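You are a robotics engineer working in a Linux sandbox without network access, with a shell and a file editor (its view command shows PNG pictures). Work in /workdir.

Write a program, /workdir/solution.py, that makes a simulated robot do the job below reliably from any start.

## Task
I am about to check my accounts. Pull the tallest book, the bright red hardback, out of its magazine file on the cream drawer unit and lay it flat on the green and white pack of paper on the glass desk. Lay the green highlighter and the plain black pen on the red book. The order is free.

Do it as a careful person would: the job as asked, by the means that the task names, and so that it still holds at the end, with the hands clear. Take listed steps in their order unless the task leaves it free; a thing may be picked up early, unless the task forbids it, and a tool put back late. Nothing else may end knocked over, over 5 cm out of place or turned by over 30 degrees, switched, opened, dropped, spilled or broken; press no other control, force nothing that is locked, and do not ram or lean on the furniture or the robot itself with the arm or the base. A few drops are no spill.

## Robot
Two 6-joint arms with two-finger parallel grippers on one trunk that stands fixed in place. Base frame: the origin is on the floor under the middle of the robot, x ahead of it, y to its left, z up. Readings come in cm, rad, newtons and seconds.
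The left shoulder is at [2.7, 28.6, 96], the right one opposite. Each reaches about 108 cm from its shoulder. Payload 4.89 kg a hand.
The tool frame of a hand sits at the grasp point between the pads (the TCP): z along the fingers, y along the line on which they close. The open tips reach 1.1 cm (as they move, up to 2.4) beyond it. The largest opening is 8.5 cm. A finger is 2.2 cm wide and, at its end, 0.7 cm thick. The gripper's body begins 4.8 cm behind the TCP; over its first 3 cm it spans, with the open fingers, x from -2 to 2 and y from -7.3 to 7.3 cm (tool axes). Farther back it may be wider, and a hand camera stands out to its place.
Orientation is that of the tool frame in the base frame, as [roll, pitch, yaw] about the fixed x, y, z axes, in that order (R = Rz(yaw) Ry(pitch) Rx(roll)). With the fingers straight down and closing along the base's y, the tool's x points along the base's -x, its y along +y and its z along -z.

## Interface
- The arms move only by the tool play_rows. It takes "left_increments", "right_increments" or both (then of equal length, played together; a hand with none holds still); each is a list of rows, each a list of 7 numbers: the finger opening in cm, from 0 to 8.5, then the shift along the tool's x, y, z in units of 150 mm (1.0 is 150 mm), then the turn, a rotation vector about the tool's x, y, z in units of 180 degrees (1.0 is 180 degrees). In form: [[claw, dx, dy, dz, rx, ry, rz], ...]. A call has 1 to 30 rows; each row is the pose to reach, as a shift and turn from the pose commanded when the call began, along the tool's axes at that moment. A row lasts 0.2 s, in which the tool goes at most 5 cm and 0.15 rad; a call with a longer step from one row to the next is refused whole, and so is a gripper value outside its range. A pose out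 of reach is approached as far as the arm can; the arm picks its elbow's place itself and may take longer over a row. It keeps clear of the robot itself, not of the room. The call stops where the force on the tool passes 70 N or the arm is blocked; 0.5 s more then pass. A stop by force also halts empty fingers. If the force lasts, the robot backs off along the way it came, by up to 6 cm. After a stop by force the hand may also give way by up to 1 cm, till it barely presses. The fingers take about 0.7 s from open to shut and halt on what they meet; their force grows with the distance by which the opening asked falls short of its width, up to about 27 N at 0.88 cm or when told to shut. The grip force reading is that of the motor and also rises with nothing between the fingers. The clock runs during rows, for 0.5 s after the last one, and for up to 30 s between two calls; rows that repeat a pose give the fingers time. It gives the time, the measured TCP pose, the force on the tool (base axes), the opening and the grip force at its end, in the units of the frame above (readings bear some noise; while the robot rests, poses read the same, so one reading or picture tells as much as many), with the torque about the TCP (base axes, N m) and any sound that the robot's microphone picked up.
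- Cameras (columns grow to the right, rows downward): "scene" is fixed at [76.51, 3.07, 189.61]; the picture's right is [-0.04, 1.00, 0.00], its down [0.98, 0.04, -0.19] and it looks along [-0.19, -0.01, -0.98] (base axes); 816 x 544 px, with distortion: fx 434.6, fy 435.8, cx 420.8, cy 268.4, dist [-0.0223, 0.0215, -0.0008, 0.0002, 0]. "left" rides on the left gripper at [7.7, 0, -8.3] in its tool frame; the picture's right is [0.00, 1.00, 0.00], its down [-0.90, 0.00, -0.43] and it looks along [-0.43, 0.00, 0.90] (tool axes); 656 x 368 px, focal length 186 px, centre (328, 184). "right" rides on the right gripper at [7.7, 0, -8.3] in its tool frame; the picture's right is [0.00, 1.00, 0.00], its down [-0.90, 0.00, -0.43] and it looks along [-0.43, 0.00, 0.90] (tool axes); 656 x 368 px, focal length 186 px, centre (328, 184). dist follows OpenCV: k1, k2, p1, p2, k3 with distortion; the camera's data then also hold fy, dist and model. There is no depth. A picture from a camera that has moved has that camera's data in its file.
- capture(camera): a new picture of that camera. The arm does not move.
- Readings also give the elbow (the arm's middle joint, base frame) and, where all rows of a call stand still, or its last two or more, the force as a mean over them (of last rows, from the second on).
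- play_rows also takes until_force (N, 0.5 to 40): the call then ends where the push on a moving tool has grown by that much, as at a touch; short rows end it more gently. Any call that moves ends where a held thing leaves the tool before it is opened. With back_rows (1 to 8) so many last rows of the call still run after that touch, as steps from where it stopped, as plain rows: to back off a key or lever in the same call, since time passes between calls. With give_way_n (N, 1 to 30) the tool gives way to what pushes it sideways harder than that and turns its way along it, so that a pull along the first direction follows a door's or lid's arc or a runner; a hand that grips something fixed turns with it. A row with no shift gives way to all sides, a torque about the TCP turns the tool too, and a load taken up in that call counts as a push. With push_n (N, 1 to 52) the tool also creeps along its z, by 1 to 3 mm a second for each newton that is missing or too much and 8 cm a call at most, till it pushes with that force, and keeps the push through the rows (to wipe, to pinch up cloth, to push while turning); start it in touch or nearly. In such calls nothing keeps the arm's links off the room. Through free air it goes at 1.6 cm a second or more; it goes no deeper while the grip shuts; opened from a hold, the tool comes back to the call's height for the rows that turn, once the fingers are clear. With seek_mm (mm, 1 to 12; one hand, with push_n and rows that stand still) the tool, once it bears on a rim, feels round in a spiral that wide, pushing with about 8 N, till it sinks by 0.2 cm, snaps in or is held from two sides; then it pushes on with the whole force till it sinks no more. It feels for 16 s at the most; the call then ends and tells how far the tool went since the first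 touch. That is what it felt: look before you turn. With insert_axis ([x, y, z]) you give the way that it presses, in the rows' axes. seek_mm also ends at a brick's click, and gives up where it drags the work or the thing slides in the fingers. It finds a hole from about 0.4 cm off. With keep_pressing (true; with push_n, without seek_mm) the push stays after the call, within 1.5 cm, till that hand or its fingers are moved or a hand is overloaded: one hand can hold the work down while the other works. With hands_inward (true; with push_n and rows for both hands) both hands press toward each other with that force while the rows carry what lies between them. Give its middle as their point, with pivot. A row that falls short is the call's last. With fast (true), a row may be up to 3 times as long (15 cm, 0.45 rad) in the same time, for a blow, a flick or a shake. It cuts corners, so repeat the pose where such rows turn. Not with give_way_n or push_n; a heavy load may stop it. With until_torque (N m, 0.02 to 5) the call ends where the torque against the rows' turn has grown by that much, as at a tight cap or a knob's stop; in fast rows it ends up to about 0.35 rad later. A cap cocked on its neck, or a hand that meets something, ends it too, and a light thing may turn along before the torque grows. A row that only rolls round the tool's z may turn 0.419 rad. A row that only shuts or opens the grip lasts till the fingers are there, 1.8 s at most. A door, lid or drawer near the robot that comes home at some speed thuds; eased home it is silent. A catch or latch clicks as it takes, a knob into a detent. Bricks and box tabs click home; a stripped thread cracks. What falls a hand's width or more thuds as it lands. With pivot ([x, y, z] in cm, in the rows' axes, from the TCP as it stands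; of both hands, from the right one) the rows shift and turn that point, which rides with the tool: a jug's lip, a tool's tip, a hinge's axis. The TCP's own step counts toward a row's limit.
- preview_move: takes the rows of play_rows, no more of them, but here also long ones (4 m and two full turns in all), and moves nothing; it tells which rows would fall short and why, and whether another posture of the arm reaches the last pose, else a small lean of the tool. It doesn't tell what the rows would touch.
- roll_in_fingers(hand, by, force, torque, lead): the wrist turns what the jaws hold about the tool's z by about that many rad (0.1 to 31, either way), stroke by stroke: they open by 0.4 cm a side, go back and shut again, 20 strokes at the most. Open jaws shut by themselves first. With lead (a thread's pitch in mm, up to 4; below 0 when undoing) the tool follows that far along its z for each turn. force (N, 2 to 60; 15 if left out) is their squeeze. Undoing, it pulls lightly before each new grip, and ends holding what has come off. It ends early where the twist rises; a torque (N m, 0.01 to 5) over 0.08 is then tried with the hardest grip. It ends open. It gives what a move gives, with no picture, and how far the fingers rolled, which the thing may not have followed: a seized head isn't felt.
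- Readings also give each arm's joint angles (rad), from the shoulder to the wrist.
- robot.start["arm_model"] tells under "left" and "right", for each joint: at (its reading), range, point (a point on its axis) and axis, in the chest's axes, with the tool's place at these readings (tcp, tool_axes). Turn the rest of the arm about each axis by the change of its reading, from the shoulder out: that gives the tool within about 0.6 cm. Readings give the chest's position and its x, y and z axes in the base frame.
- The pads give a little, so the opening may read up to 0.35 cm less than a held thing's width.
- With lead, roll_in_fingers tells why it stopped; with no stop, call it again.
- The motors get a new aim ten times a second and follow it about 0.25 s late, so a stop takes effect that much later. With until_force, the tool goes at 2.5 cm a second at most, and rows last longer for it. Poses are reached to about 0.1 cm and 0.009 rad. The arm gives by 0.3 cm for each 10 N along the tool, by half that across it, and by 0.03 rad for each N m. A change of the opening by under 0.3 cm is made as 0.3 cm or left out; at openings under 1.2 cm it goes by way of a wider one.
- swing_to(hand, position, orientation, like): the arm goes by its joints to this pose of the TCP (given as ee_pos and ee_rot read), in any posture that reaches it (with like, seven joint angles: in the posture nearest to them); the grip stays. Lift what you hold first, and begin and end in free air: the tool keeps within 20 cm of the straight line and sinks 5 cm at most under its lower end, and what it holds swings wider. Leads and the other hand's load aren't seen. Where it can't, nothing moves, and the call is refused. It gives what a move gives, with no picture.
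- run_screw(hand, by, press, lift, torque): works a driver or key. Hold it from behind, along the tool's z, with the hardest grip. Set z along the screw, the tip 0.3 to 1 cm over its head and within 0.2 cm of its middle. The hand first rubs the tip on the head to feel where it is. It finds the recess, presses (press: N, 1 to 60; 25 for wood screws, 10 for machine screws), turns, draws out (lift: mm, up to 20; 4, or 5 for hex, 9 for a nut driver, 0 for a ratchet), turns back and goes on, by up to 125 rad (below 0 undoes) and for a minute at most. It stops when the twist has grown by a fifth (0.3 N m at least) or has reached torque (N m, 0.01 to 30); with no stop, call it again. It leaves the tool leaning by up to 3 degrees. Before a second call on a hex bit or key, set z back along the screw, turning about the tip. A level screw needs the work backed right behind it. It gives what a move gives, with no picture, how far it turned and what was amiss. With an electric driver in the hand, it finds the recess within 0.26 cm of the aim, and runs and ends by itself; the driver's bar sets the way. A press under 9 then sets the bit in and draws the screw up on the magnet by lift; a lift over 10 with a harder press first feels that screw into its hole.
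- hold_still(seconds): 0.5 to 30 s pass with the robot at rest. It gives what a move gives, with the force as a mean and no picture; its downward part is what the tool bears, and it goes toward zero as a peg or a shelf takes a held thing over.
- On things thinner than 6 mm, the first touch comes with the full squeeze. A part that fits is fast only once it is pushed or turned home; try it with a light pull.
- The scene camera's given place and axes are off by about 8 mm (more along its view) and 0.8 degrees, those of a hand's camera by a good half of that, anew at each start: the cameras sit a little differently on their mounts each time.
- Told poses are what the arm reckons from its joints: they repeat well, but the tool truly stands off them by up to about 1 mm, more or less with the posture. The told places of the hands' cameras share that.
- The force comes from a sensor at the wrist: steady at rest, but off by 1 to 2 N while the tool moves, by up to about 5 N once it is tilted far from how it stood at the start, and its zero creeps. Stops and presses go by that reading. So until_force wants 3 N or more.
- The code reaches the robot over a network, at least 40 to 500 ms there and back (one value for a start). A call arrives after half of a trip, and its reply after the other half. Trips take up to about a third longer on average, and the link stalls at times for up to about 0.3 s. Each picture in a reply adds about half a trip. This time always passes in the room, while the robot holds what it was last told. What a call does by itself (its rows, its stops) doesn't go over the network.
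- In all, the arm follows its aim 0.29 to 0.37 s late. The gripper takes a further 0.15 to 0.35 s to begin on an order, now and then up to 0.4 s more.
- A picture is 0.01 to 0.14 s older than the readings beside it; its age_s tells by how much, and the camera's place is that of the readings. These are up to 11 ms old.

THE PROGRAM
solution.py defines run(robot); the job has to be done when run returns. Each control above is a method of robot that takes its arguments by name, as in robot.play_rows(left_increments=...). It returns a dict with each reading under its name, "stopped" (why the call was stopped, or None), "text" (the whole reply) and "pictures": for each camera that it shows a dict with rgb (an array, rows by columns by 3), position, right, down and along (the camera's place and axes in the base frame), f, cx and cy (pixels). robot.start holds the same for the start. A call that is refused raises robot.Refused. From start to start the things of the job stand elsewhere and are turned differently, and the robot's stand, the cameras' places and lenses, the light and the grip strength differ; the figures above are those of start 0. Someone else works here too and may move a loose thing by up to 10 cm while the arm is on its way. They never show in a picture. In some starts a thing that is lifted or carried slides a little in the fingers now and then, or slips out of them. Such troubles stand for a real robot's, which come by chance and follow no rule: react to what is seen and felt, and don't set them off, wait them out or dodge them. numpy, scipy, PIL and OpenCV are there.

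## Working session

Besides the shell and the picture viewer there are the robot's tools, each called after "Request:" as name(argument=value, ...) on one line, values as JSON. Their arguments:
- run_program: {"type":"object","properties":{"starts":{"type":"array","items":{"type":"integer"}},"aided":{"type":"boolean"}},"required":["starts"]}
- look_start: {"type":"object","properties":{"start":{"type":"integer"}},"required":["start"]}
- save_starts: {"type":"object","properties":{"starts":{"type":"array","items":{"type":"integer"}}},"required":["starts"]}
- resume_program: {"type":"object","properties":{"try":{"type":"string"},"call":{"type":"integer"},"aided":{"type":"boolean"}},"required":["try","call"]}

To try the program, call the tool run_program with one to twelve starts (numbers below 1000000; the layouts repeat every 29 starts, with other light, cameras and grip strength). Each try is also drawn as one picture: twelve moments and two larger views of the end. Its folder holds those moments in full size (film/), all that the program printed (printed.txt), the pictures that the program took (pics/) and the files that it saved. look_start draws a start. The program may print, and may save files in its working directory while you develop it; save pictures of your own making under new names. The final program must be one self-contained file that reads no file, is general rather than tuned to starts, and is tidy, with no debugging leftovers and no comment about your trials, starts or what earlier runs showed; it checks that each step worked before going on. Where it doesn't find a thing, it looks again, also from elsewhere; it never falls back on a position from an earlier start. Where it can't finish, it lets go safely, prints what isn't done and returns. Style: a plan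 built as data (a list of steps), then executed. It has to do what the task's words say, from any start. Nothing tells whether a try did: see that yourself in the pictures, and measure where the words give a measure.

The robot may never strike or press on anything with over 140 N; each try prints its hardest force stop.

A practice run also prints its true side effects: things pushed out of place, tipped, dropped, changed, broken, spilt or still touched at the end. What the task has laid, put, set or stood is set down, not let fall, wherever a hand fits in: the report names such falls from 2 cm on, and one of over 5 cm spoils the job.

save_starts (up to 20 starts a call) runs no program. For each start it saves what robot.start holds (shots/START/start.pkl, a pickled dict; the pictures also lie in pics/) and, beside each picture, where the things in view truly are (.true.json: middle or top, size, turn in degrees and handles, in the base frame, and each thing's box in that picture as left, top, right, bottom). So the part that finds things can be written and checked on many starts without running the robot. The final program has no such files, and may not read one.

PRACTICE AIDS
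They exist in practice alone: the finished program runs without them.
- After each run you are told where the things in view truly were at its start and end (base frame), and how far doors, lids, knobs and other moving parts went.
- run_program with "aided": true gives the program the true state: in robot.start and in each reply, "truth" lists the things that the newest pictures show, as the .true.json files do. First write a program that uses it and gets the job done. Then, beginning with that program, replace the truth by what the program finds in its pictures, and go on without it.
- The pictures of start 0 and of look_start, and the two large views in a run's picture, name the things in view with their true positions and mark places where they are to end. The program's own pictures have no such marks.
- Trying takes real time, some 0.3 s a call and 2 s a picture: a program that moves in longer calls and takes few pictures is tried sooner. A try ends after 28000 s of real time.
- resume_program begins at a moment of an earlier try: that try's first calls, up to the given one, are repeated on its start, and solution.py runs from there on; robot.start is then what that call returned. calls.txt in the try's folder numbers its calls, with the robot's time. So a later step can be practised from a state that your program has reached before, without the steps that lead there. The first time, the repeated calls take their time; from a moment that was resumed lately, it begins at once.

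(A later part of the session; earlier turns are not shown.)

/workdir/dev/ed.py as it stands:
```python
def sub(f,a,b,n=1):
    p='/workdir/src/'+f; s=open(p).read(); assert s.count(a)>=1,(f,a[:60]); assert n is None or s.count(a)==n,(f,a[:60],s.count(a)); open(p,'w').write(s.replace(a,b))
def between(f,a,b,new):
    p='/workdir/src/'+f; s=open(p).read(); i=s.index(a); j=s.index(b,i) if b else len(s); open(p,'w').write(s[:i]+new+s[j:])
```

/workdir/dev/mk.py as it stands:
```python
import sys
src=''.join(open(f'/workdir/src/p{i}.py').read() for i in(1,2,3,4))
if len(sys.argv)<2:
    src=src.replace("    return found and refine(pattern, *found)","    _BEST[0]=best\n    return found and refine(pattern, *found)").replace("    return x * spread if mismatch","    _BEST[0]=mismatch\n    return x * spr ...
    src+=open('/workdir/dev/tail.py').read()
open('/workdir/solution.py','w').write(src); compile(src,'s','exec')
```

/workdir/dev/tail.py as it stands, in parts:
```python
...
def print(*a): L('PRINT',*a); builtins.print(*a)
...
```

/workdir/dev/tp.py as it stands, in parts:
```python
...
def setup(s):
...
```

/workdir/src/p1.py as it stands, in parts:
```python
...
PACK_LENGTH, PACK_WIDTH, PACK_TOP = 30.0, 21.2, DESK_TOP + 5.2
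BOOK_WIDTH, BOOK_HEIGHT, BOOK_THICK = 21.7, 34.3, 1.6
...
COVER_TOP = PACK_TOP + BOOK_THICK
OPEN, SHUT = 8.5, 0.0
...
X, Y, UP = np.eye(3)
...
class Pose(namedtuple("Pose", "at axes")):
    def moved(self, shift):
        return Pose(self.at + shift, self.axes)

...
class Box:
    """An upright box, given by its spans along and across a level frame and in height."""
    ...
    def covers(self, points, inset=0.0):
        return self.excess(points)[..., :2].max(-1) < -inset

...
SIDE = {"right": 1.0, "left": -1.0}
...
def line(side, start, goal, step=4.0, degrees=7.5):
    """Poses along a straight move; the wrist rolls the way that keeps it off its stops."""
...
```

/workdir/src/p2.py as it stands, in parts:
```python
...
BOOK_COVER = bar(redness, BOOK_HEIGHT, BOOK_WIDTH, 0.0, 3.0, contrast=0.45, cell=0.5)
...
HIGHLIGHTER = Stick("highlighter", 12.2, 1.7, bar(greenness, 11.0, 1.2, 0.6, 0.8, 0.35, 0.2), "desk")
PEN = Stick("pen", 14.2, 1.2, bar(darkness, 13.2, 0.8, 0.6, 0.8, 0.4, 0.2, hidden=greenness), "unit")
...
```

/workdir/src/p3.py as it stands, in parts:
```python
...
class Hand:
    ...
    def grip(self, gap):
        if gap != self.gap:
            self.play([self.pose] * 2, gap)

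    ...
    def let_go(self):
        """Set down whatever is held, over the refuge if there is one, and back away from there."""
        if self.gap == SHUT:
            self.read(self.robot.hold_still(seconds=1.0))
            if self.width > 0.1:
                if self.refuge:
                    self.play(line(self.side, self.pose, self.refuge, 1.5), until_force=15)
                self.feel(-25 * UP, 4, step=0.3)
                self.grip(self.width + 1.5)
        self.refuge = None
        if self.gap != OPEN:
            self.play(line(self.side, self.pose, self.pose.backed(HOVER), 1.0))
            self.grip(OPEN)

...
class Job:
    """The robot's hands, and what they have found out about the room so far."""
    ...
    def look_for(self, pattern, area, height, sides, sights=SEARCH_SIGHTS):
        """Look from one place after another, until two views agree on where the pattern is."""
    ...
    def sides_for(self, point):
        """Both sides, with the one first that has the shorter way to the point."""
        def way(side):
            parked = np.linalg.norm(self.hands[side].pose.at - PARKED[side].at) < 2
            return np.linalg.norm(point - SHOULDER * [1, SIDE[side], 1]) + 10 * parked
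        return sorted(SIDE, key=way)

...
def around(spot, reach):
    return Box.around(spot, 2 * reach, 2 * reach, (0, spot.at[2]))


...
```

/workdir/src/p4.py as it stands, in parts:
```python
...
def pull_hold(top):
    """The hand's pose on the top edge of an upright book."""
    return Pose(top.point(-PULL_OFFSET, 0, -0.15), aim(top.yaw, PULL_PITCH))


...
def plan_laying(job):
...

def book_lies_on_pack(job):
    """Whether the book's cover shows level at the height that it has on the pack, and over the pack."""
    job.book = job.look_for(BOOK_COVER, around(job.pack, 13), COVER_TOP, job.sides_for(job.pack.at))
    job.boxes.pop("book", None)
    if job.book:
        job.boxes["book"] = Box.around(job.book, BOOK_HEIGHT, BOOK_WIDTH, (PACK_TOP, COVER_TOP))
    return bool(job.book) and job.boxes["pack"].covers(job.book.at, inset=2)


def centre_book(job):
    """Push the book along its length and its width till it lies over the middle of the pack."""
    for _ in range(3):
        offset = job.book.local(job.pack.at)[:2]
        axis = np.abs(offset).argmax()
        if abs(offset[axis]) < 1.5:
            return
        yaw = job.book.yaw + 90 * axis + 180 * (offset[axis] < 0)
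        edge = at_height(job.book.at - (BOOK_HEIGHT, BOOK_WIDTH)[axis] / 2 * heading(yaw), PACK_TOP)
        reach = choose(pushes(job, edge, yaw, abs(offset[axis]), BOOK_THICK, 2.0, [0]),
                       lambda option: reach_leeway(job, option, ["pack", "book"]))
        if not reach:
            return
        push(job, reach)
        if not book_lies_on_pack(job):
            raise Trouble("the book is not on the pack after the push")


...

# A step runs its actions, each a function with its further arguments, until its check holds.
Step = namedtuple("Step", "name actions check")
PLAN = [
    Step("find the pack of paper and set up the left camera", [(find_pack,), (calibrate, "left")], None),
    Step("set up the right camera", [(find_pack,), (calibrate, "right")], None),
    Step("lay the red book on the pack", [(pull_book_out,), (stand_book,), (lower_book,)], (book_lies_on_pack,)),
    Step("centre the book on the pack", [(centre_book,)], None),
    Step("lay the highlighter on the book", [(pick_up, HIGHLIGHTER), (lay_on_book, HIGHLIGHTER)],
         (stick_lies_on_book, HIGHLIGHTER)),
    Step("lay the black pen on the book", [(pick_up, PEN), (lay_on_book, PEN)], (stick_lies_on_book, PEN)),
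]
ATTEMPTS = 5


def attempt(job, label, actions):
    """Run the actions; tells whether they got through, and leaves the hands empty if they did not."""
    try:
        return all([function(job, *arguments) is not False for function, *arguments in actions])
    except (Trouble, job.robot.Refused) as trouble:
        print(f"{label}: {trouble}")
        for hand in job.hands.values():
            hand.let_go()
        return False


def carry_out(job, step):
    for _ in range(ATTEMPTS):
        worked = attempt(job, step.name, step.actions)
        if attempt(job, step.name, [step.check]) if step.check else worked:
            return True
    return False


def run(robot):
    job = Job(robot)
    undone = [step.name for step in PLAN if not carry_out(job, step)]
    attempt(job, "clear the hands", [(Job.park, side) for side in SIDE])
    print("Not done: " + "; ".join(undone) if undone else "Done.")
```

```bash
cd /workdir/dev; cat > e.py <<'E'
from ed import *
between('p4.py','def book_lies_on_pack','def centre_book','''def book_lies_on_pack(job):
    """Whether the book's cover shows level at the height that it has on the pack, and over the pack."""
    book = job.look_for(BOOK_COVER, around(job.pack, 13), COVER_TOP, job.sides_for(job.pack.at))
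    if not book:
        return False
    job.book = book
    job.boxes["book"] = Box.around(book, BOOK_HEIGHT, BOOK_WIDTH, (PACK_TOP, COVER_TOP))
    return bool(job.boxes["pack"].covers(book.at, inset=2))


''')
between('p4.py','# A step runs its actions',None,'''# A step runs its actions, each a function with its further arguments, until its check holds.
# The steps after a vital one cannot be done without it.
Step = namedtuple("Step", "name actions check vital", defaults=[None, False])
PLAN = [
    Step("find the pack of paper and set up the left camera", [(find_pack,), (calibrate, "left")]),
    Step("find the pack of paper and set up the right camera", [(find_pack,), (calibrate, "right")], vital=True),
    Step("lay the red book on the pack", [(pull_book_out,), (stand_book,), (lower_book,)],
         check=(book_lies_on_pack,), vital=True),
    Step("centre the book on the pack", [(centre_book,)]),
    Step("lay the highlighter on the book", [(pick_up, HIGHLIGHTER), (lay_on_book, HIGHLIGHTER)],
         check=(stick_lies_on_book, HIGHLIGHTER)),
    Step("lay the black pen on the book", [(pick_up, PEN), (lay_on_book, PEN)],
         check=(stick_lies_on_book, PEN)),
]
ATTEMPTS = 5


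def attempt(job, label, actions):
    """Run the actions; tells whether they got through, and leaves the hands empty if they did not."""
    try:
        return all(function(job, *arguments) is not False for function, *arguments in actions)
    except (Trouble, job.robot.Refused) as trouble:
        print(f"{label}: {trouble}")
        for hand in job.hands.values():
            hand.let_go()
        return False


def holds(job, step):
    return attempt(job, step.name, [step.check])


def carry_out(job, step):
    for _ in range(ATTEMPTS):
        worked = attempt(job, step.name, step.actions)
        if holds(job, step) if step.check else worked:
            return True
    return False


def run(robot):
    job, done = Job(robot), []
    for step in PLAN:
        if carry_out(job, step):
            done.append(step.name)
        elif step.vital:
            break
    for step in PLAN:
        if step.name in done and step.check and not holds(job, step) and not carry_out(job, step):
            done.remove(step.name)
    attempt(job, "clear the hands", [(Job.park, side) for side in SIDE])
    undone = [step.name for step in PLAN if step.name not in done]
    print("Not done: " + "; ".join(undone) if undone else "Done.")
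''')
sub('p3.py','self.grip(self.width + 1.5)','self.grip(min(self.width + 1.5, OPEN))')
E
python3 e.py; python3 mk.py
```

```text
(no output)
```

Request:
run_program(starts=[9,102,107,97,93,109,112,113,114,115], aided=true)

```text
start 9: the program ran to its end; ended at 382 s after 198 calls; force stops 0; side effects: none; picture: runs/013_start9/film.png
truly, at the start (base frame, cm): red hardback notebook middle [89.0, -7.8, 86.4], turned 0.0 degrees; ream of paper middle [50.0, 6.3, 82.6], turned 179.0 degrees; plain black pen middle [70.6, -7.5, 69.7], turned -87.0 degrees; highlighter middle [81.1, 11.1, 80.8], turned -104.0 degrees
truly, at the end (base frame, cm): red hardback notebook middle [50.3, 6.2, 86.0], turned 89.0 degrees; ream of paper middle [50.0, 6.3, 82.6], turned 179.0 degrees; plain black pen middle [45.9, 6.0, 87.3], turned -90.0 degrees; highlighter middle [54.9, 6.8, 87.6], turned -91.0 degrees; computer mouse middle [63.0, 47.0, 82.2], turned -82.0 degrees
truly, parts that move: computer power button slides from 0 (shut) to 2 (open) mm: -0 at the start, -0 to -0 on the way, -0 at the end; dial turns from 0 (shut) to 355 (open) degrees: 0 at the start, 0 to 0 on the way, 0 at the end; yellow order book cover turns from 0 (shut) to 185 (open) degrees: -0 at the start, -0 to -0 on the way, -0 at the end; red hardback notebook cover turns from 0 (shut) to 185 (open) degrees: -0 at the start, -0 to 0.1 on the way, -0 at the end; maroon notebook cover turns from 0 (shut) to 180 (open) degrees: 0 at the start, 0 to 0 on the way, 0 at the end; lilac notebook cover turns from 0 (shut) to 180 (open) degrees: 0 at the start, 0 to 0 on the way, 0 at the end; white notebook cover turns from 0 (shut) to 180 (open) degrees: 0 at the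 start, 0 to 0 on the way, 0 at the end; red diary cover turns from 0 (shut) to 185 (open) degrees: -0 at the start, -0 to -0 on the way, -0 at the end
lay the black pen on the book: stopped in row 11 (right hand): the held thing left the tool; the commanded pose is now the measured one
lay the black pen on the book: stopped in row 8 (right hand): the held thing left the tool; the commanded pose is now the measured one
Done.

start 102: the program ran to its end; ended at 381 s after 208 calls; force stops 0; side effects: notebook red is still touched; picture: runs/013_start102/film.png
truly, at the start (base frame, cm): red hardback notebook middle [89.0, -7.8, 86.4], turned 0.0 degrees; ream of paper middle [49.5, 10.5, 82.6], turned 73.0 degrees; plain black pen middle [73.1, -10.5, 69.7], turned 82.0 degrees; highlighter middle [78.6, 12.3, 80.8], turned -175.0 degrees
truly, at the end (base frame, cm): red hardback notebook middle [13.3, 7.9, 80.7], turned 88.0 degrees; ream of paper middle [49.5, 10.5, 82.6], turned 73.0 degrees; plain black pen middle [73.1, -10.5, 69.7], turned 82.0 degrees; highlighter middle [78.6, 12.3, 80.8], turned -175.0 degrees; computer mouse middle [63.0, 47.0, 82.2], turned -82.0 degrees
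truly, parts that move: computer power button slides from 0 (shut) to 2 (open) mm: -0 at the start, -0 to -0 on the way, -0 at the end; dial turns from 0 (shut) to 355 (open) degrees: 0 at the start, 0 to 0 on the way, 0 at the end; red hardback notebook cover turns from 0 (shut) to 185 (open) degrees: -0 at the start, -0 to 3.3 on the way, -0 at the end; maroon notebook cover turns from 0 (shut) to 180 (open) degrees: 0 at the start, 0 to 0 on the way, 0 at the end; lilac notebook cover turns from 0 (shut) to 180 (open) degrees: 0 at the start, 0 to 0 on the way, 0 at the end; white notebook cover turns from 0 (shut) to 180 (open) degrees: 0 at the start, 0 to 0 on the way, 0 at the end; red diary cover turns from 0 (shut) to 185 (open) degrees: -0 at the start, -0 to -0 on the way, -0 at the end; tablet cover turns from 0 (shut) to 180 (open) degrees: -0 at the start, -0 to -0 on the way, -0 at the end
lay the red book on the pack: the book is not held as it should be (fingers 0.0 cm apart)
lay the red book on the pack: the book is not to be seen in its file
lay the red book on the pack: the book is not to be seen in its file
lay the red book on the pack: the book is not to be seen in its file
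lay the red book on the pack: the book is not to be seen in its file
Not done: lay the red book on the pack; centre the book on the pack; lay the highlighter on the book; lay the black pen on the book

start 107: the program ran to its end; ended at 332 s after 168 calls; force stops 0; side effects: none; picture: runs/013_start107/film.png
truly, at the start (base frame, cm): red hardback notebook middle [89.0, -12.8, 86.4], turned 0.0 degrees; ream of paper middle [51.0, 9.9, 82.6], turned -101.0 degrees; plain black pen middle [70.4, -18.5, 69.7], turned 98.0 degrees; highlighter middle [75.4, 5.6, 80.8], turned 151.0 degrees
truly, at the end (base frame, cm): red hardback notebook middle [51.1, 10.0, 86.0], turned 168.0 degrees; ream of paper middle [51.0, 9.9, 82.6], turned -101.0 degrees; plain black pen middle [50.4, 5.5, 87.3], turned -12.0 degrees; highlighter middle [52.3, 14.2, 87.6], turned 168.0 degrees
truly, parts that move: computer power button slides from 0 (shut) to 2 (open) mm: -0 at the start, -0 to -0 on the way, -0 at the end; dial turns from 0 (shut) to 355 (open) degrees: 0 at the start, 0 to 0 on the way, 0 at the end; red hardback notebook cover turns from 0 (shut) to 185 (open) degrees: -0 at the start, -0 to 0.7 on the way, -0 at the end; maroon notebook cover turns from 0 (shut) to 180 (open) degrees: 0 at the start, 0 to 0 on the way, 0 at the end; lilac notebook cover turns from 0 (shut) to 180 (open) degrees: 0 at the start, 0 to 0 on the way, 0 at the end; white notebook cover turns from 0 (shut) to 180 (open) degrees: 0 at the start, 0 to 0 on the way, 0 at the end; red diary cover turns from 0 (shut) to 185 (open) degrees: -0 at the start, -0 to -0 on the way, -0 at the end; phone side button slides from 0 (shut) to 1 (open) mm: -0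 at the start, -0 to -0 on the way, -0 at the end
Done.

start 97: the program ran to its end; ended at 269 s after 133 calls; force stops 0; side effects: none; picture: runs/013_start97/film.png
truly, at the start (base frame, cm): red hardback notebook middle [94.0, -12.8, 86.4], turned 0.0 degrees; ream of paper middle [55.0, 13.0, 82.6], turned 0.0 degrees; plain black pen middle [72.9, -11.3, 69.7], turned -143.0 degrees; highlighter middle [71.0, -3.5, 80.8], turned 142.0 degrees
truly, at the end (base frame, cm): red hardback notebook middle [54.8, 12.7, 86.0], turned 90.0 degrees; ream of paper middle [55.0, 13.0, 82.6], turned 0.0 degrees; plain black pen middle [50.6, 13.2, 87.4], turned -90.0 degrees; highlighter middle [59.4, 13.0, 87.6], turned -90.0 degrees
truly, parts that move: dial turns from 0 (shut) to 355 (open) degrees: 0 at the start, 0 to 0 on the way, 0 at the end; computer power button slides from 0 (shut) to 2 (open) mm: -0 at the start, -0 to -0 on the way, -0 at the end; red hardback notebook cover turns from 0 (shut) to 185 (open) degrees: -0 at the start, -0 to 0.1 on the way, -0 at the end; maroon notebook cover turns from 0 (shut) to 180 (open) degrees: 0 at the start, 0 to 0 on the way, 0 at the end; lilac notebook cover turns from 0 (shut) to 180 (open) degrees: 0 at the start, 0 to 0 on the way, 0 at the end; white notebook cover turns from 0 (shut) to 180 (open) degrees: 0 at the start, 0 to 0 on the way, 0 at the end; tablet cover turns from 0 (shut) to 180 (open) degrees: -0 at the start, -0 to -0 on the way, -0 at the end; red diary cover turns from 0 (shut) to 185 (open) degrees: -0 at the start, -0 to -0 on the way, -0 at the end
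Done.

start 93: the program ran to its end; ended at 500 s after 251 calls; force stops 0; side effects: none; picture: runs/013_start93/film.png
truly, at the start (base frame, cm): red hardback notebook middle [94.0, -12.8, 86.4], turned 0.0 degrees; ream of paper middle [55.0, 13.0, 82.6], turned 0.0 degrees; plain black pen middle [72.5, -12.6, 69.7], turned -82.0 degrees; highlighter middle [81.4, -2.9, 80.8], turned 121.0 degrees
truly, at the end (base frame, cm): red hardback notebook middle [55.0, 13.1, 86.0], turned 90.0 degrees; ream of paper middle [55.0, 13.0, 82.6], turned 0.0 degrees; plain black pen middle [50.9, 14.1, 87.4], turned -90.0 degrees; highlighter middle [59.8, 13.2, 87.6], turned -90.0 degrees
truly, parts that move: dial turns from 0 (shut) to 355 (open) degrees: 0 at the start, 0 to 0 on the way, 0 at the end; computer power button slides from 0 (shut) to 2 (open) mm: -0 at the start, -0 to -0 on the way, -0 at the end; red hardback notebook cover turns from 0 (shut) to 185 (open) degrees: -0 at the start, -0 to 0.1 on the way, -0 at the end; maroon notebook cover turns from 0 (shut) to 180 (open) degrees: 0 at the start, 0 to 0 on the way, 0 at the end; lilac notebook cover turns from 0 (shut) to 180 (open) degrees: 0 at the start, 0 to 0 on the way, 0 at the end; white notebook cover turns from 0 (shut) to 180 (open) degrees: 0 at the start, 0 to 0 on the way, 0 at the end; tablet cover turns from 0 (shut) to 180 (open) degrees: -0 at the start, -0 to -0 on the way, -0 at the end; red diary cover turns from 0 (shut) to 185 (open) degrees: -0 at the start, -0 to -0 on the way, -0 at the end
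lay the black pen on the book: the fingers could not be brought to the pen
lay the black pen on the book: the fingers could not be brought to the pen
Done.

start 109: the program ran to its end; ended at 318 s after 134 calls; force stops 0; side effects: none; picture: runs/013_start109/film.png
truly, at the start (base frame, cm): red hardback notebook middle [89.0, -7.8, 86.4], turned 0.0 degrees; ream of paper middle [50.0, 18.0, 82.6], turned 0.0 degrees; plain black pen middle [68.2, -21.7, 69.7], turned -96.0 degrees; highlighter middle [73.4, 2.8, 80.8], turned -107.0 degrees
truly, at the end (base frame, cm): red hardback notebook middle [50.0, 17.7, 86.0], turned 90.0 degrees; ream of paper middle [50.0, 18.0, 82.6], turned 0.0 degrees; plain black pen middle [45.7, 18.0, 87.4], turned 90.0 degrees; highlighter middle [54.7, 18.4, 87.6], turned -90.0 degrees; computer mouse middle [63.0, 47.0, 82.2], turned -82.0 degrees
truly, parts that move: dial turns from 0 (shut) to 355 (open) degrees: 0 at the start, 0 to 0 on the way, 0 at the end; computer power button slides from 0 (shut) to 2 (open) mm: -0 at the start, -0 to -0 on the way, -0 at the end; red hardback notebook cover turns from 0 (shut) to 185 (open) degrees: -0 at the start, -0 to 0.7 on the way, -0 at the end; maroon notebook cover turns from 0 (shut) to 180 (open) degrees: 0 at the start, 0 to 0 on the way, 0 at the end; lilac notebook cover turns from 0 (shut) to 180 (open) degrees: 0 at the start, 0 to 0 on the way, 0 at the end; white notebook cover turns from 0 (shut) to 180 (open) degrees: 0 at the start, 0 to 0 on the way, 0 at the end; tablet cover turns from 0 (shut) to 180 (open) degrees: -0 at the start, -0 to -0 on the way, -0 at the end; red diary cover turns from 0 (shut) to 185 (open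) degrees: -0 at the start, -0 to -0 on the way, -0 at the end
Done.

start 112: the program ran to its end; ended at 349 s after 145 calls; force stops 0; side effects: none; picture: runs/013_start112/film.png
truly, at the start (base frame, cm): red hardback notebook middle [94.0, -12.8, 86.4], turned 0.0 degrees; ream of paper middle [55.0, 13.0, 82.6], turned 0.0 degrees; plain black pen middle [68.2, -16.2, 69.7], turned -119.0 degrees; highlighter middle [79.7, -1.0, 80.8], turned 69.0 degrees
truly, at the end (base frame, cm): red hardback notebook middle [54.8, 12.7, 86.0], turned 90.0 degrees; ream of paper middle [55.0, 13.0, 82.6], turned 0.0 degrees; plain black pen middle [50.7, 12.8, 87.4], turned 90.0 degrees; highlighter middle [59.5, 12.4, 87.6], turned 90.0 degrees
truly, parts that move: dial turns from 0 (shut) to 355 (open) degrees: 0 at the start, 0 to 0 on the way, 0 at the end; computer power button slides from 0 (shut) to 2 (open) mm: -0 at the start, -0 to -0 on the way, -0 at the end; red hardback notebook cover turns from 0 (shut) to 185 (open) degrees: -0 at the start, -0 to 0.7 on the way, -0 at the end; maroon notebook cover turns from 0 (shut) to 180 (open) degrees: 0 at the start, 0 to 0 on the way, 0 at the end; lilac notebook cover turns from 0 (shut) to 180 (open) degrees: 0 at the start, 0 to 0 on the way, 0 at the end; white notebook cover turns from 0 (shut) to 180 (open) degrees: 0 at the start, 0 to 0 on the way, 0 at the end; tablet cover turns from 0 (shut) to 180 (open) degrees: -0 at the start, -0 to -0 on the way, -0 at the end; red diary cover turns from 0 (shut) to 185 (open) degrees: -0 at the start, -0 to -0 on the way, -0 at the end
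Done.

start 113: the program ran to its end; ended at 267 s after 133 calls; force stops 0; side effects: none; picture: runs/013_start113/film.png
truly, at the start (base frame, cm): red hardback notebook middle [89.0, -2.8, 86.4], turned 0.0 degrees; ream of paper middle [50.0, 23.0, 82.6], turned 0.0 degrees; plain black pen middle [68.8, -15.5, 69.7], turned -126.0 degrees; highlighter middle [73.9, 14.0, 80.8], turned -139.0 degrees
truly, at the end (base frame, cm): red hardback notebook middle [49.7, 22.8, 86.0], turned 90.0 degrees; ream of paper middle [50.0, 23.0, 82.6], turned 0.0 degrees; plain black pen middle [45.5, 22.7, 87.4], turned -90.0 degrees; highlighter middle [54.4, 23.5, 87.6], turned -90.0 degrees; computer mouse middle [63.0, 52.0, 82.2], turned -82.0 degrees; mouse mat middle [62.5, 51.5, 80.2], turned -90.0 degrees
truly, parts that move: dial turns from 0 (shut) to 355 (open) degrees: 0 at the start, 0 to 0 on the way, 0 at the end; computer power button slides from 0 (shut) to 2 (open) mm: -0 at the start, -0 to -0 on the way, -0 at the end; red hardback notebook cover turns from 0 (shut) to 185 (open) degrees: -0 at the start, -0 to -0 on the way, -0 at the end; maroon notebook cover turns from 0 (shut) to 180 (open) degrees: 0 at the start, 0 to 0 on the way, 0 at the end; lilac notebook cover turns from 0 (shut) to 180 (open) degrees: 0 at the start, 0 to 0 on the way, 0 at the end; white notebook cover turns from 0 (shut) to 180 (open) degrees: 0 at the start, 0 to 0 on the way, 0 at the end; tablet cover turns from 0 (shut) to 180 (open) degrees: -0 at the start, -0 to -0 on the way, -0 at the end; red diary cover turns from 0 (shut) to 185 (open) degrees: -0 at the start, -0 to -0 on the way, -0 at the end
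Done.

start 114: the program ran to its end; ended at 302 s after 133 calls; force stops 0; side effects: none; picture: runs/013_start114/film.png
truly, at the start (base frame, cm): red hardback notebook middle [89.0, -7.8, 86.4], turned 0.0 degrees; ream of paper middle [50.0, 18.0, 82.6], turned 0.0 degrees; plain black pen middle [69.0, -19.1, 69.7], turned -151.0 degrees; highlighter middle [76.1, 14.1, 80.8], turned 10.0 degrees
truly, at the end (base frame, cm): red hardback notebook middle [49.8, 19.0, 86.0], turned 90.0 degrees; ream of paper middle [50.0, 18.0, 82.6], turned 0.0 degrees; plain black pen middle [45.4, 19.2, 87.4], turned -90.0 degrees; highlighter middle [54.5, 18.6, 87.6], turned 90.0 degrees; computer mouse middle [63.0, 47.0, 82.2], turned -82.0 degrees
truly, parts that move: dial turns from 0 (shut) to 355 (open) degrees: 0 at the start, 0 to 0 on the way, 0 at the end; computer power button slides from 0 (shut) to 2 (open) mm: -0 at the start, -0 to -0 on the way, -0 at the end; red hardback notebook cover turns from 0 (shut) to 185 (open) degrees: -0 at the start, -0 to -0 on the way, -0 at the end; maroon notebook cover turns from 0 (shut) to 180 (open) degrees: 0 at the start, 0 to 0 on the way, 0 at the end; lilac notebook cover turns from 0 (shut) to 180 (open) degrees: 0 at the start, 0 to 0 on the way, 0 at the end; white notebook cover turns from 0 (shut) to 180 (open) degrees: 0 at the start, 0 to 0 on the way, 0 at the end; tablet cover turns from 0 (shut) to 180 (open) degrees: -0 at the start, -0 to -0 on the way, -0 at the end; red diary cover turns from 0 (shut) to 185 (open) degrees: -0 at the start, -0 to -0 on the way, -0 at the end
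Done.

start 115: the program ran to its end; ended at 272 s after 132 calls; force stops 0; side effects: none; picture: runs/013_start115/film.png
truly, at the start (base frame, cm): red hardback notebook middle [89.0, -2.8, 86.4], turned 0.0 degrees; ream of paper middle [50.0, 23.0, 82.6], turned 0.0 degrees; plain black pen middle [67.4, -7.4, 69.7], turned -33.0 degrees; highlighter middle [79.0, 13.5, 80.8], turned 52.0 degrees
truly, at the end (base frame, cm): red hardback notebook middle [50.0, 22.4, 86.0], turned 90.0 degrees; ream of paper middle [50.0, 23.0, 82.6], turned 0.0 degrees; plain black pen middle [45.8, 22.3, 87.4], turned 90.0 degrees; highlighter middle [54.7, 21.9, 87.6], turned 90.0 degrees; computer mouse middle [63.0, 52.0, 82.2], turned -82.0 degrees; mouse mat middle [62.5, 51.5, 80.2], turned -90.0 degrees
truly, parts that move: dial turns from 0 (shut) to 355 (open) degrees: 0 at the start, 0 to 0 on the way, 0 at the end; computer power button slides from 0 (shut) to 2 (open) mm: -0 at the start, -0 to -0 on the way, -0 at the end; red hardback notebook cover turns from 0 (shut) to 185 (open) degrees: -0 at the start, -0 to -0 on the way, -0 at the end; maroon notebook cover turns from 0 (shut) to 180 (open) degrees: 0 at the start, 0 to 0 on the way, 0 at the end; lilac notebook cover turns from 0 (shut) to 180 (open) degrees: 0 at the start, 0 to 0 on the way, 0 at the end; white notebook cover turns from 0 (shut) to 180 (open) degrees: 0 at the start, 0 to 0 on the way, 0 at the end; tablet cover turns from 0 (shut) to 180 (open) degrees: -0 at the start, -0 to -0 on the way, -0 at the end; red diary cover turns from 0 (shut) to 185 (open) degrees: -0 at the start, -0 to -0 on the way, -0 at the end
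Done.
```

```bash
cd /workdir; sed -n '/> pull_book_out/,/PRINT/p' runs/013_start102/log.txt | head -48 | cut -c1-200; echo; sed -n '/> stand_book/,/> book_lies/p' runs/013_start107/log.txt | cut -c1-170
```

```text
> pull_book_out
  #30 51.8 r [81.57, -12.07, 126.91] F [-1.4, 2.4, -0.5] T [-0.28, -0.14, -0.15] gap 8.52   
  #31 cap right
  #32 53.6 r [73.22, -8.05, 127.31] F [-1.6, 2.3, -0.8] T [-0.27, -0.16, -0.16] gap 8.52   
  #33 cap right
    search edge 2 z 103.6 -> [ 89.38  -7.73 103.6 ] -0.2 1.12
  #34 56.2 r [67.38, -7.68, 117.97] F [-2.2, 2.9, -0.6] T [-0.28, -0.15, -0.22] gap 8.52   
  #35 cap right
    search edge 1 z 103.6 -> [ 89.11  -7.68 103.6 ] 0.1 0.89
  #36 58.2 r [84.43, -7.77, 110.89] F [-2.3, 2.8, -0.7] T [-0.28, -0.18, -0.22] gap 3.6   
  #37 59.9 r [86.73, -7.69, 106.52] F [-2.6, 3.2, -0.5] T [-0.3, -0.16, -0.28] gap 3.6   
  #38 62.4 r [87.37, -7.8, 103.5] F [-2.1, 3.0, -0.4] T [-0.31, -0.13, -0.24] gap 3.6 {'until_force': 6}  
  #39 64.1 r [87.38, -7.79, 103.5] F [-1.9, 3.1, -0.2] T [-0.33, -0.14, -0.18] gap 1.61   
  #40 66.0 r [87.42, -7.73, 106.35] F [-2.5, 2.9, -9.2] T [-0.26, -0.15, -0.24] gap 1.56   
  #41 69.3 r [87.28, -7.71, 122.97] F [-2.4, 3.2, -9.4] T [-0.3, -0.08, -0.3] gap 1.56   
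  #42 73.0 r [60.47, -7.63, 122.9] F [-2.1, 2.9, -9.3] T [-0.28, -0.04, -0.23] gap 1.61   
> stand_book
      truth red h [62.1, -7.6, 105.3] 0.0 90
  #43 cap left
    search pack 1 z 85.2 -> [49.36 10.24 85.2 ] 73.9 0.78
  #44 78.6 r [50.76, 3.0, 122.98] F [-0.2, 2.3, -8.8] T [-0.24, -0.18, 0.1] gap 1.56   
  #45 80.0 r [49.57, 4.33, 122.85] F [-0.6, 1.8, -9.0] T [-0.36, -0.38, 0.05] gap 1.56   
      truth red h [45.7, 8.2, 105.6] 135.0 90
  #46 cap left
    search pack 1 z 85.2 -> [49.43 10.25 85.2 ] 73.8 0.75
  #47 82.2 r [49.58, 4.32, 121.49] F [-0.5, 2.0, -8.8] T [-0.48, -0.45, 0.1] gap 1.56 {'until_force': 5} stopped in row 7 (right hand): the force on the tool changed by as much as was asked; the comma
  #48 83.7 r [49.6, 4.36, 121.52] F [-0.4, 2.4, -0.5] T [-0.14, -0.09, 0.11] gap 2.23   
  #49 87.4 r [48.06, 5.86, 118.25] F [-0.2, -0.5, -0.2] T [0.02, 0.0, 0.03] gap 2.23   
  #50 89.1 r [48.06, 5.86, 118.25] F [-0.1, -0.4, -0.4] T [0.0, 0.01, 0.03] gap 0.0   
PRINT lay the red book on the pack: the book is not held as it should be (fingers 0.0 cm apart)
> pull_book_out
  #80 147.9 r [81.71, -12.05, 126.7] F [-1.5, 2.2, -0.8] T [-0.24, -0.17, -0.15] gap 8.52   
  #81 cap right
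  #82 149.7 r [73.13, -8.04, 127.41] F [-2.1, 2.2, -0.9] T [-0.27, -0.18, -0.12] gap 8.52   
  #83 cap right
    search edge 2 z 103.6 -> None 0.50
  #84 153.0 r [76.33, -20.3, 129.11] F [-2.3, 4.2, -1.0] T [-0.34, -0.24, -0.43] gap 8.52   
  #85 cap right
    search edge 3 z 103.6 -> None 0.50
PRINT lay the red book on the pack: the book is not to be seen in its file
> pull_book_out
  #112 206.1 r [81.77, -11.96, 126.58] F [-1.6, 2.5, -0.6] T [-0.29, -0.17, -0.18] gap 8.52   
  #113 cap right
  #114 207.9 r [73.12, -8.07, 127.46] F [-1.8, 2.0, -0.8] T [-0.24, -0.16, -0.1] gap 8.52   
      truth red h [13.4, 7.9, 80.7] 88.0 1
  #115 cap right
    search edge 2 z 103.6 -> None 0.50
  #116 211.2 r [76.37, -20.25, 129.05] F [-2.1, 4.2, -0.7] T [-0.35, -0.19, -0.41] gap 8.52   

> stand_book
      truth red h [62.1, -12.7, 106.1] 0.0 90
  #43 cap left
    search pack 1 z 85.2 -> [51.01  9.66 85.2 ] 259.3 0.71
  #44 78.2 r [52.69, 1.79, 122.88] F [1.2, 1.4, -9.2] T [-0.17, 0.06, 0.2] gap 1.57   
  #45 79.7 r [51.66, 3.57, 122.85] F [1.6, 0.2, -9.4] T [-0.25, 0.02, 0.19] gap 1.57   
      truth red h [48.5, 6.7, 106.1] 135.0 90
  #46 cap left
    search pack 1 z 85.2 -> [51.03  9.53 85.2 ] 259.6 0.71
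  #47 82.5 r [51.68, 3.58, 120.64] F [1.5, 0.9, -8.5] T [-0.32, 0.04, 0.25] gap 1.57 {'until_force': 5} stopped in row 10 (right hand): the force on the tool changed by a
  #48 84.0 r [51.66, 3.68, 120.63] F [1.1, 0.6, -0.9] T [0.02, 0.29, 0.17] gap 2.24   
  #49 87.9 r [50.14, 5.13, 118.22] F [-0.3, 0.0, 0.3] T [0.03, -0.07, -0.02] gap 2.24   
  #50 89.4 r [50.14, 5.13, 118.24] F [-0.2, -0.5, 0.7] T [0.0, -0.02, 0.07] gap 1.6   
> lower_book
  #51 94.3 r [51.87, 14.24, 119.33] F [-0.9, -0.1, -6.8] T [-0.58, -0.21, 0.02] gap 1.6   
  #52 95.3 r [51.88, 14.23, 119.18] F [-1.1, 1.1, -7.5] T [-0.43, -0.17, -0.02] gap 1.6 {'until_force': 3} stopped in row 2 (right hand): the force on the tool changed by
  #53 96.6 r [51.9, 14.22, 119.32] F [0.0, 0.1, -0.9] T [-0.18, -0.07, -0.09] gap 2.08   
  #54 99.3 r [51.81, 14.25, 116.82] F [-0.6, -0.5, 0.7] T [-0.16, -0.02, -0.07] gap 2.08   
  #55 100.8 r [51.86, 14.26, 116.82] F [0.7, 0.7, -0.2] T [0.14, -0.03, -0.2] gap 1.6   
  #56 104.8 r [48.19, -5.64, 99.91] F [0.4, 0.9, -0.7] T [-0.03, 0.24, -0.11] gap 1.6   
  #57 110.1 r [47.91, -7.34, 88.88] F [0.1, 1.1, -5.0] T [0.04, 0.03, -0.14] gap 6.08   
  #58 111.8 r [47.87, -7.37, 86.63] F [0.1, 2.6, -0.2] T [-0.14, 0.07, -0.14] gap 5.95   
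  #59 114.7 r [46.97, -11.77, 88.21] F [0.3, 3.0, -1.6] T [-0.02, 0.02, -0.15] gap 5.95   
  #60 117.2 r [46.82, -12.69, 102.22] F [-0.1, 2.6, -1.5] T [-0.01, -0.01, -0.17] gap 5.95   
  #61 118.9 r [46.82, -12.69, 102.22] F [-0.1, 2.6, -1.6] T [0.0, -0.03, -0.18] gap 8.51   
> book_lies_on_pack
```

View /workdir/runs/013_start102/film.png

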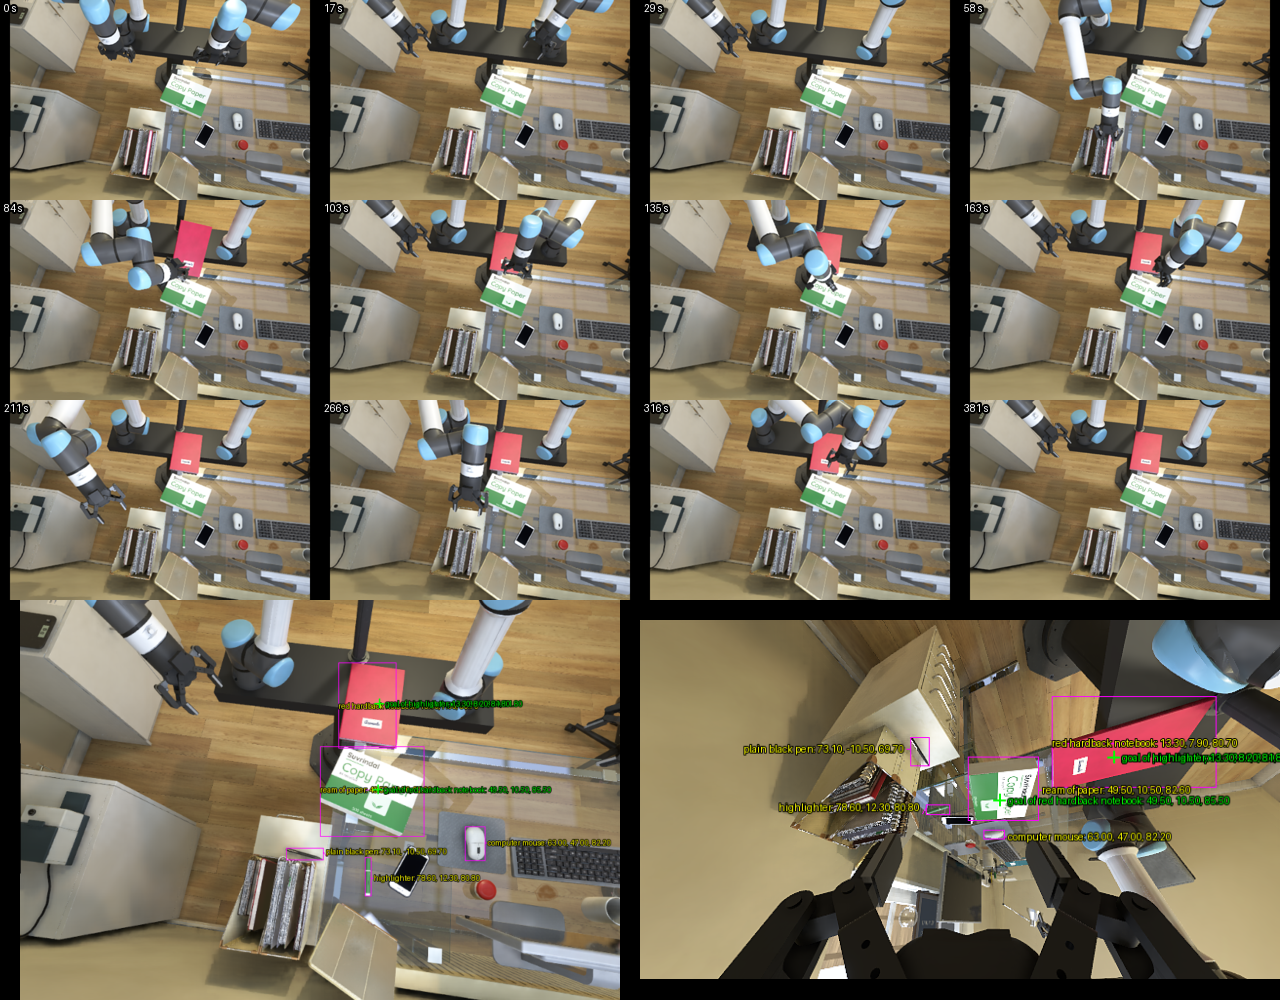

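```bash
cd /workdir/dev; cat > t.py <<'E'
from tp import *
job,T=setup(15); plan_laying(job)
a=pull_hold(job.filed).moved(19.5*UP-27*X); b=job.laying.standing.moved(3.5*UP)
for p in line('right',a,b,2,5.7)[::3]:
    R=p.axes@a.axes.T; up=R@UP; n=R@Y; w=R@X
    print('out-of-plane %.1f in-plane %.1f'%(np.degrees(np.arcsin(n[2])),np.degrees(np.arcsin(w[2]))),end=' | ')
E
python3 t.py; echo; cd ..; sed -n '/> pick_up pen/,$p' runs/013_start9/log.txt | grep -v "cap \|None 0.40\| 11[0-9]\.[0-9]*\] F" | cut -c1-150 | sed -n '12,80p'
```

```text
out-of-plane -2.0 in-plane -3.0 | out-of-plane -5.7 in-plane -11.6 | out-of-plane -6.0 in-plane -19.0 | out-of-plane -3.7 in-plane -24.1 | out-of-plane -0.0 in-plane -25.9 | out-of-plane 3.7 in-plane -24.1 | out-of-plane 6.0 in-plane -19.0 | out-of-plane 5.7 in-plane -11.6 | out-of-plane 2.0 in-plane -3.0 | 
  #104 210.1 r [72.61, -11.52, 73.79] F [0.7, -0.2, 0.3] T [0.02, 0.09, 0.01] gap 4.52   
  #105 213.0 r [72.58, -11.51, 71.67] F [0.2, -0.7, -0.2] T [0.09, -0.01, 0.04] gap 4.52 {'until_force': 4}  
  #106 216.8 r [68.12, -11.66, 71.66] F [0.6, -0.3, -0.5] T [0.03, 0.06, 0.0] gap 4.52 {'until_force': 15}  
  #107 218.1 r [68.6, -11.62, 71.68] F [0.5, -0.7, 0.4] T [0.08, 0.08, 0.02] gap 4.52   
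  #108 221.0 r [66.33, -11.66, 84.65] F [0.2, 0.1, -0.6] T [-0.01, -0.02, -0.02] gap 4.52   
  #109 222.7 r [66.33, -11.66, 84.64] F [0.1, 0.0, -0.3] T [0.0, -0.03, -0.01] gap 8.52   
  #110 224.2 r [67.52, -15.34, 95.03] F [1.0, -1.0, -0.5] T [0.16, 0.1, 0.02] gap 8.52   
      truth plain [66.9, -7.4, 69.5] -102.0 127
  #112 227.1 r [68.15, -16.86, 95.01] F [0.3, -0.1, -0.6] T [0.04, 0.03, 0.01] gap 8.52   
    search pen 2 z 69.6 -> [67.05 -7.05 69.6 ] 78.7 0.52
    grasp ('right', 40, 0, 3.4, array([66.92, -7.7 , 71.65]))
  #114 229.5 r [65.5, -14.64, 82.33] F [1.1, -0.7, -1.6] T [0.23, 0.09, 0.19] gap 8.52   
    search pen 1 z 69.6 -> [67.06 -7.35 69.6 ] 77.5 0.50
  #116 231.4 r [65.51, -14.65, 82.34] F [1.2, -0.8, -1.8] T [0.26, 0.09, 0.18] gap 3.4   
  #117 233.5 r [66.9, -7.66, 73.77] F [0.8, -0.5, -1.9] T [0.22, 0.05, 0.13] gap 3.4   
    search pen 1 z 69.6 -> [66.95 -7.95 69.6 ] 77.4 0.71
  #119 236.6 r [66.92, -7.71, 71.7] F [0.5, -0.8, -2.2] T [0.28, 0.02, 0.14] gap 3.4 {'until_force': 4}  
  #120 238.1 r [66.93, -7.71, 71.7] F [0.7, -1.6, -2.4] T [0.39, 0.03, 0.14] gap 1.16   
  #121 240.7 r [65.56, -14.57, 82.24] F [0.5, -1.0, -2.3] T [0.29, 0.02, 0.1] gap 0.0  stopped in row 11 (right hand): the held thing left the tool; t
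PRINT lay the black pen on the book: stopped in row 11 (right hand): the held thing left the tool; the commanded pose is now the measured one
  #122 242.2 l [44.0, 57.99, 120.01] F [-0.2, 1.2, 0.8] T [-0.12, -0.03, -0.04] gap 8.52 {'seconds': 1.0}  
  #122 242.2 r [65.57, -14.58, 82.24] F [1.2, -1.5, -2.1] T [0.35, 0.09, 0.16] gap 0.0 {'seconds': 1.0}  
  #123 245.3 r [64.2, -21.55, 90.69] F [0.3, -0.9, -1.9] T [0.27, 0.0, 0.08] gap 0.0   
  #124 247.4 r [64.21, -21.54, 90.69] F [0.3, -1.0, -2.2] T [0.29, 0.01, 0.08] gap 8.48   
> stick_lies_on_book pen
      truth plain [71.3, -14.8, 69.5] -118.0 127
> pick_up pen
  #137 272.9 r [67.46, -15.32, 94.91] F [-0.6, -0.6, 0.2] T [0.07, -0.1, 0.01] gap 8.48   
  #139 275.7 r [68.18, -16.92, 95.06] F [-0.1, -0.3, -0.5] T [0.07, -0.01, 0.02] gap 8.48   
    search pen 2 z 69.6 -> [ 71.48 -14.54  69.6 ] 62.4 0.63
    grasp ('right', 40, 0, 3.4, array([ 71.17, -15.12,  71.65]))
  #141 278.1 r [67.87, -21.4, 82.28] F [1.5, -0.3, -1.5] T [0.17, 0.1, 0.18] gap 8.48   
    search pen 1 z 69.6 -> [ 71.47 -14.52  69.6 ] 62.6 0.60
  #143 280.2 r [67.86, -21.39, 82.28] F [1.6, -0.3, -1.4] T [0.17, 0.12, 0.21] gap 3.36   
  #144 282.3 r [71.2, -15.14, 73.89] F [1.9, -1.3, -1.7] T [0.29, 0.15, 0.27] gap 3.36   
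    search pen 1 z 69.6 -> [ 71.23 -14.82  69.6 ] 63.0 0.58
  #146 285.6 r [71.18, -15.15, 71.63] F [0.8, -1.1, -1.9] T [0.31, 0.03, 0.18] gap 3.36 {'until_force': 4}  
  #147 287.3 r [71.18, -15.15, 71.63] F [1.0, -1.1, -1.7] T [0.26, 0.06, 0.2] gap 1.16   
  #148 289.3 r [69.49, -18.23, 78.11] F [1.2, -1.6, -1.9] T [0.34, 0.07, 0.21] gap 0.0  stopped in row 8 (right hand): the held thing left the tool; t
PRINT lay the black pen on the book: stopped in row 8 (right hand): the held thing left the tool; the commanded pose is now the measured one
  #149 290.8 l [44.01, 57.98, 120.01] F [-0.7, 1.5, 0.6] T [-0.19, -0.09, -0.02] gap 8.52 {'seconds': 1.0}  
  #149 290.8 r [69.48, -18.24, 78.11] F [1.4, -1.0, -2.0] T [0.29, 0.08, 0.19] gap 0.0 {'seconds': 1.0}  
  #150 293.8 r [66.21, -24.45, 86.54] F [1.0, -1.4, -2.1] T [0.34, 0.02, 0.2] gap 0.0   
  #151 296.1 r [66.16, -24.49, 86.54] F [1.0, -1.1, -2.4] T [0.33, 0.02, 0.18] gap 8.52   
> stick_lies_on_book pen
      truth plain [68.5, -14.3, 69.5] -115.0 127
> pick_up pen
  #164 321.6 r [67.41, -15.28, 94.83] F [0.6, 0.1, 0.7] T [-0.03, 0.11, -0.01] gap 8.52   
  #166 324.4 r [68.24, -16.79, 95.06] F [-0.4, -0.5, -0.9] T [0.1, -0.06, 0.01] gap 8.52   
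    search pen 2 z 69.6 -> [ 68.71 -14.08  69.6 ] 64.9 0.71
    grasp ('right', 0, 0, 3.4, array([ 68.71, -14.08,  71.49]))
  #168 326.3 r [68.72, -14.09, 84.68] F [0.2, 0.0, 0.2] T [-0.03, 0.0, 0.02] gap 8.52   
    search pen 1 z 69.6 -> [ 68.71 -14.11  69.6 ] 64.9 0.76
  #170 328.2 r [68.74, -14.1, 84.7] F [0.2, -0.2, 0.1] T [0.0, 0.01, 0.01] gap 3.44   
  #171 330.3 r [68.7, -14.08, 73.69] F [-0.1, -0.9, -0.1] T [0.11, -0.01, 0.01] gap 3.44   
    search pen 1 z 69.6 -> [ 68.71 -14.07  69.6 ] 65.0 0.92
  #173 333.6 r [68.73, -14.09, 71.52] F [-0.1, -0.5, -0.2] T [0.05, -0.02, 0.0] gap 3.44 {'until_force': 4}  
  #174 335.1 r [68.73, -14.09, 71.52] F [-0.2, -0.6, -0.5] T [0.08, -0.05, -0.01] gap 1.16   
  #175 338.0 r [68.7, -14.1, 84.77] F [0.0, -0.4, -0.3] T [0.03, -0.02, -0.02] gap 1.16   
> lay_on_book pen
  #176 342.2 r [45.86, 6.21, 94.21] F [0.3, 0.0, 0.0] T [-0.01, 0.03, 0.01] gap 1.16   
  #177 343.7 r [45.91, 6.27, 91.58] F [-0.5, 0.3, 0.3] T [-0.07, -0.09, 0.01] gap 1.16   
  #178 347.7 r [45.92, 6.3, 89.3] F [-0.3, -0.2, 1.6] T [0.05, -0.05, 0.01] gap 1.16 {'until_force': 3} stopped in row 17 (right hand): the force on t
  #179 349.2 r [45.92, 6.3, 89.3] F [0.0, -0.1, 0.9] T [0.01, -0.02, 0.02] gap 2.6   
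  #180 352.2 r [45.9, 6.31, 102.49] F [-0.2, -0.1, 0.2] T [-0.01, -0.04, 0.0] gap 2.6   
  #181 354.3 r [45.91, 6.3, 102.48] F [-0.2, 0.0, 0.2] T [0.01, -0.03, -0.02] gap 8.52   
> stick_lies_on_book pen
      truth plain [45.9, 6.0, 87.3] -90.0 117
    search pen 2 z 87.39999999999999 -> [45.92  6.18 87.4 ] 89.5 0.64
```

```bash
cd /workdir; sed -n '/> pick_up pen/,$p' runs/013_start93/log.txt | grep "search\|grasp\|truth\|PRINT\|^>" | grep -v "87.399" | cut -c1-110
```

```text
> pick_up pen
    search pen 2 z 69.6 -> [ 72.43 -12.65  69.6 ] 100.2 0.43
    grasp ('right', 30, 3, 3.4, array([71.93, -9.91, 71.72]))
    search pen 1 z 69.6 -> [ 72.58 -12.48  69.6 ] 98.1 0.51
    search pen 1 z 69.6 -> [ 73.   -15.52  69.6 ] 96.4 0.68
    grasp ('right', 10, 0, 3.4, array([ 72.98, -15.38,  71.64]))
    search pen 1 z 69.6 -> [ 72.7  -13.46  69.6 ] 98.2 0.44
    grasp ('right', 30, 3, 3.4, array([ 72.3 , -10.71,  71.72]))
    search pen 1 z 69.6 -> [ 72.57 -12.56  69.6 ] 98.4 0.49
    search pen 1 z 69.6 -> [ 73.12 -16.47  69.6 ] 95.2 0.70
    grasp ('right', 0, 0, 3.4, array([ 73.12, -16.47,  71.49]))
    search pen 1 z 69.6 -> None 0.40
    search pen 2 z 69.6 -> [ 72.43 -12.58  69.6 ] 100.4 0.44
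    grasp ('right', 30, 3, 3.4, array([71.93, -9.84, 71.72]))
    search pen 1 z 69.6 -> [ 72.46 -12.67  69.6 ] 100.3 0.52
    search pen 1 z 69.6 -> [ 72.96 -15.35  69.6 ] 99.5 0.67
    grasp ('right', 10, 0, 3.4, array([ 72.94, -15.21,  71.64]))
    search pen 1 z 69.6 -> [ 72.61 -13.13  69.6 ] 98.7 0.46
PRINT lay the black pen on the book: the fingers could not be brought to the pen
> stick_lies_on_book pen
> pick_up pen
    search pen 2 z 69.6 -> [ 72.9  -15.09  69.6 ] 96.9 0.47
    grasp ('right', 10, 0, 3.4, array([ 72.88, -14.96,  71.64]))
    search pen 1 z 69.6 -> [ 72.72 -13.6   69.6 ] 98.7 0.41
    search pen 1 z 69.6 -> [ 72.57 -12.57  69.6 ] 98.3 0.68
    grasp ('right', 30, 3, 3.4, array([72.17, -9.81, 71.72]))
    search pen 1 z 69.6 -> [ 72.44 -12.78  69.6 ] 100.2 0.51
    search pen 1 z 69.6 -> [ 73.03 -15.81  69.6 ] 96.3 0.70
    grasp ('right', 10, 0, 3.4, array([ 73.01, -15.68,  71.64]))
    search pen 1 z 69.6 -> [ 72.69 -13.51  69.6 ] 98.2 0.43
    grasp ('right', 30, 3, 3.4, array([ 72.29, -10.75,  71.72]))
    search pen 1 z 69.6 -> [ 72.51 -12.66  69.6 ] 99.5 0.51
    search pen 1 z 69.6 -> [ 73.1  -16.38  69.6 ] 96.6 0.70
    grasp ('right', 0, 0, 3.4, array([ 73.1 , -16.38,  71.49]))
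    search pen 1 z 69.6 -> None 0.40
    search pen 2 z 69.6 -> [ 72.86 -14.72  69.6 ] 97.3 0.46
    grasp ('right', 20, 1.5, 3.4, array([ 72.64, -13.  ,  71.72]))
    search pen 1 z 69.6 -> [ 72.54 -12.8   69.6 ] 99.4 0.51
PRINT lay the black pen on the book: the fingers could not be brought to the pen
> stick_lies_on_book pen
> pick_up pen
    search pen 2 z 69.6 -> None 0.40
    search pen 3 z 69.6 -> [ 72.48 -12.79  69.6 ] 100.8 0.50
    grasp ('right', 30, 3, 3.4, array([ 71.95, -10.05,  71.72]))
    search pen 1 z 69.6 -> [ 72.55 -12.59  69.6 ] 98.5 0.54
    search pen 1 z 69.6 -> [ 73.05 -15.8   69.6 ] 100.0 0.65
    grasp ('right', 10, 1.5, 3.4, array([ 72.77, -14.19,  71.64]))
    search pen 1 z 69.6 -> [ 72.66 -13.31  69.6 ] 98.8 0.43
    grasp ('right', 30, 3, 3.4, array([ 72.24, -10.56,  71.72]))
    search pen 1 z 69.6 -> [ 72.44 -12.72  69.6 ] 100.6 0.50
    search pen 1 z 69.6 -> [ 73.02 -15.67  69.6 ] 100.3 0.70
    grasp ('right', 10, 1.5, 3.4, array([ 72.72, -14.06,  71.64]))
    search pen 1 z 69.6 -> [ 72.73 -13.61  69.6 ] 98.0 0.41
    grasp ('right', 20, 1.5, 3.4, array([ 72.49, -11.89,  71.72]))
    search pen 1 z 69.6 -> [ 72.55 -13.07  69.6 ] 99.3 0.50
    search pen 1 z 69.6 -> [ 72.55 -12.46  69.6 ] 98.3 0.73
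> lay_on_book pen
> stick_lies_on_book pen
      truth plain [50.9, 14.1, 87.4] -90.0 9
> book_lies_on_pack
    search cover 2 z 86.8 -> [55.19 13.08 86.8 ] -0.1 0.79
> stick_lies_on_book highlighter
    search high 2 z 87.64999999999999 -> [59.79 12.71 87.65] 90.3 0.73
> stick_lies_on_book pen
PRINT Done.
```

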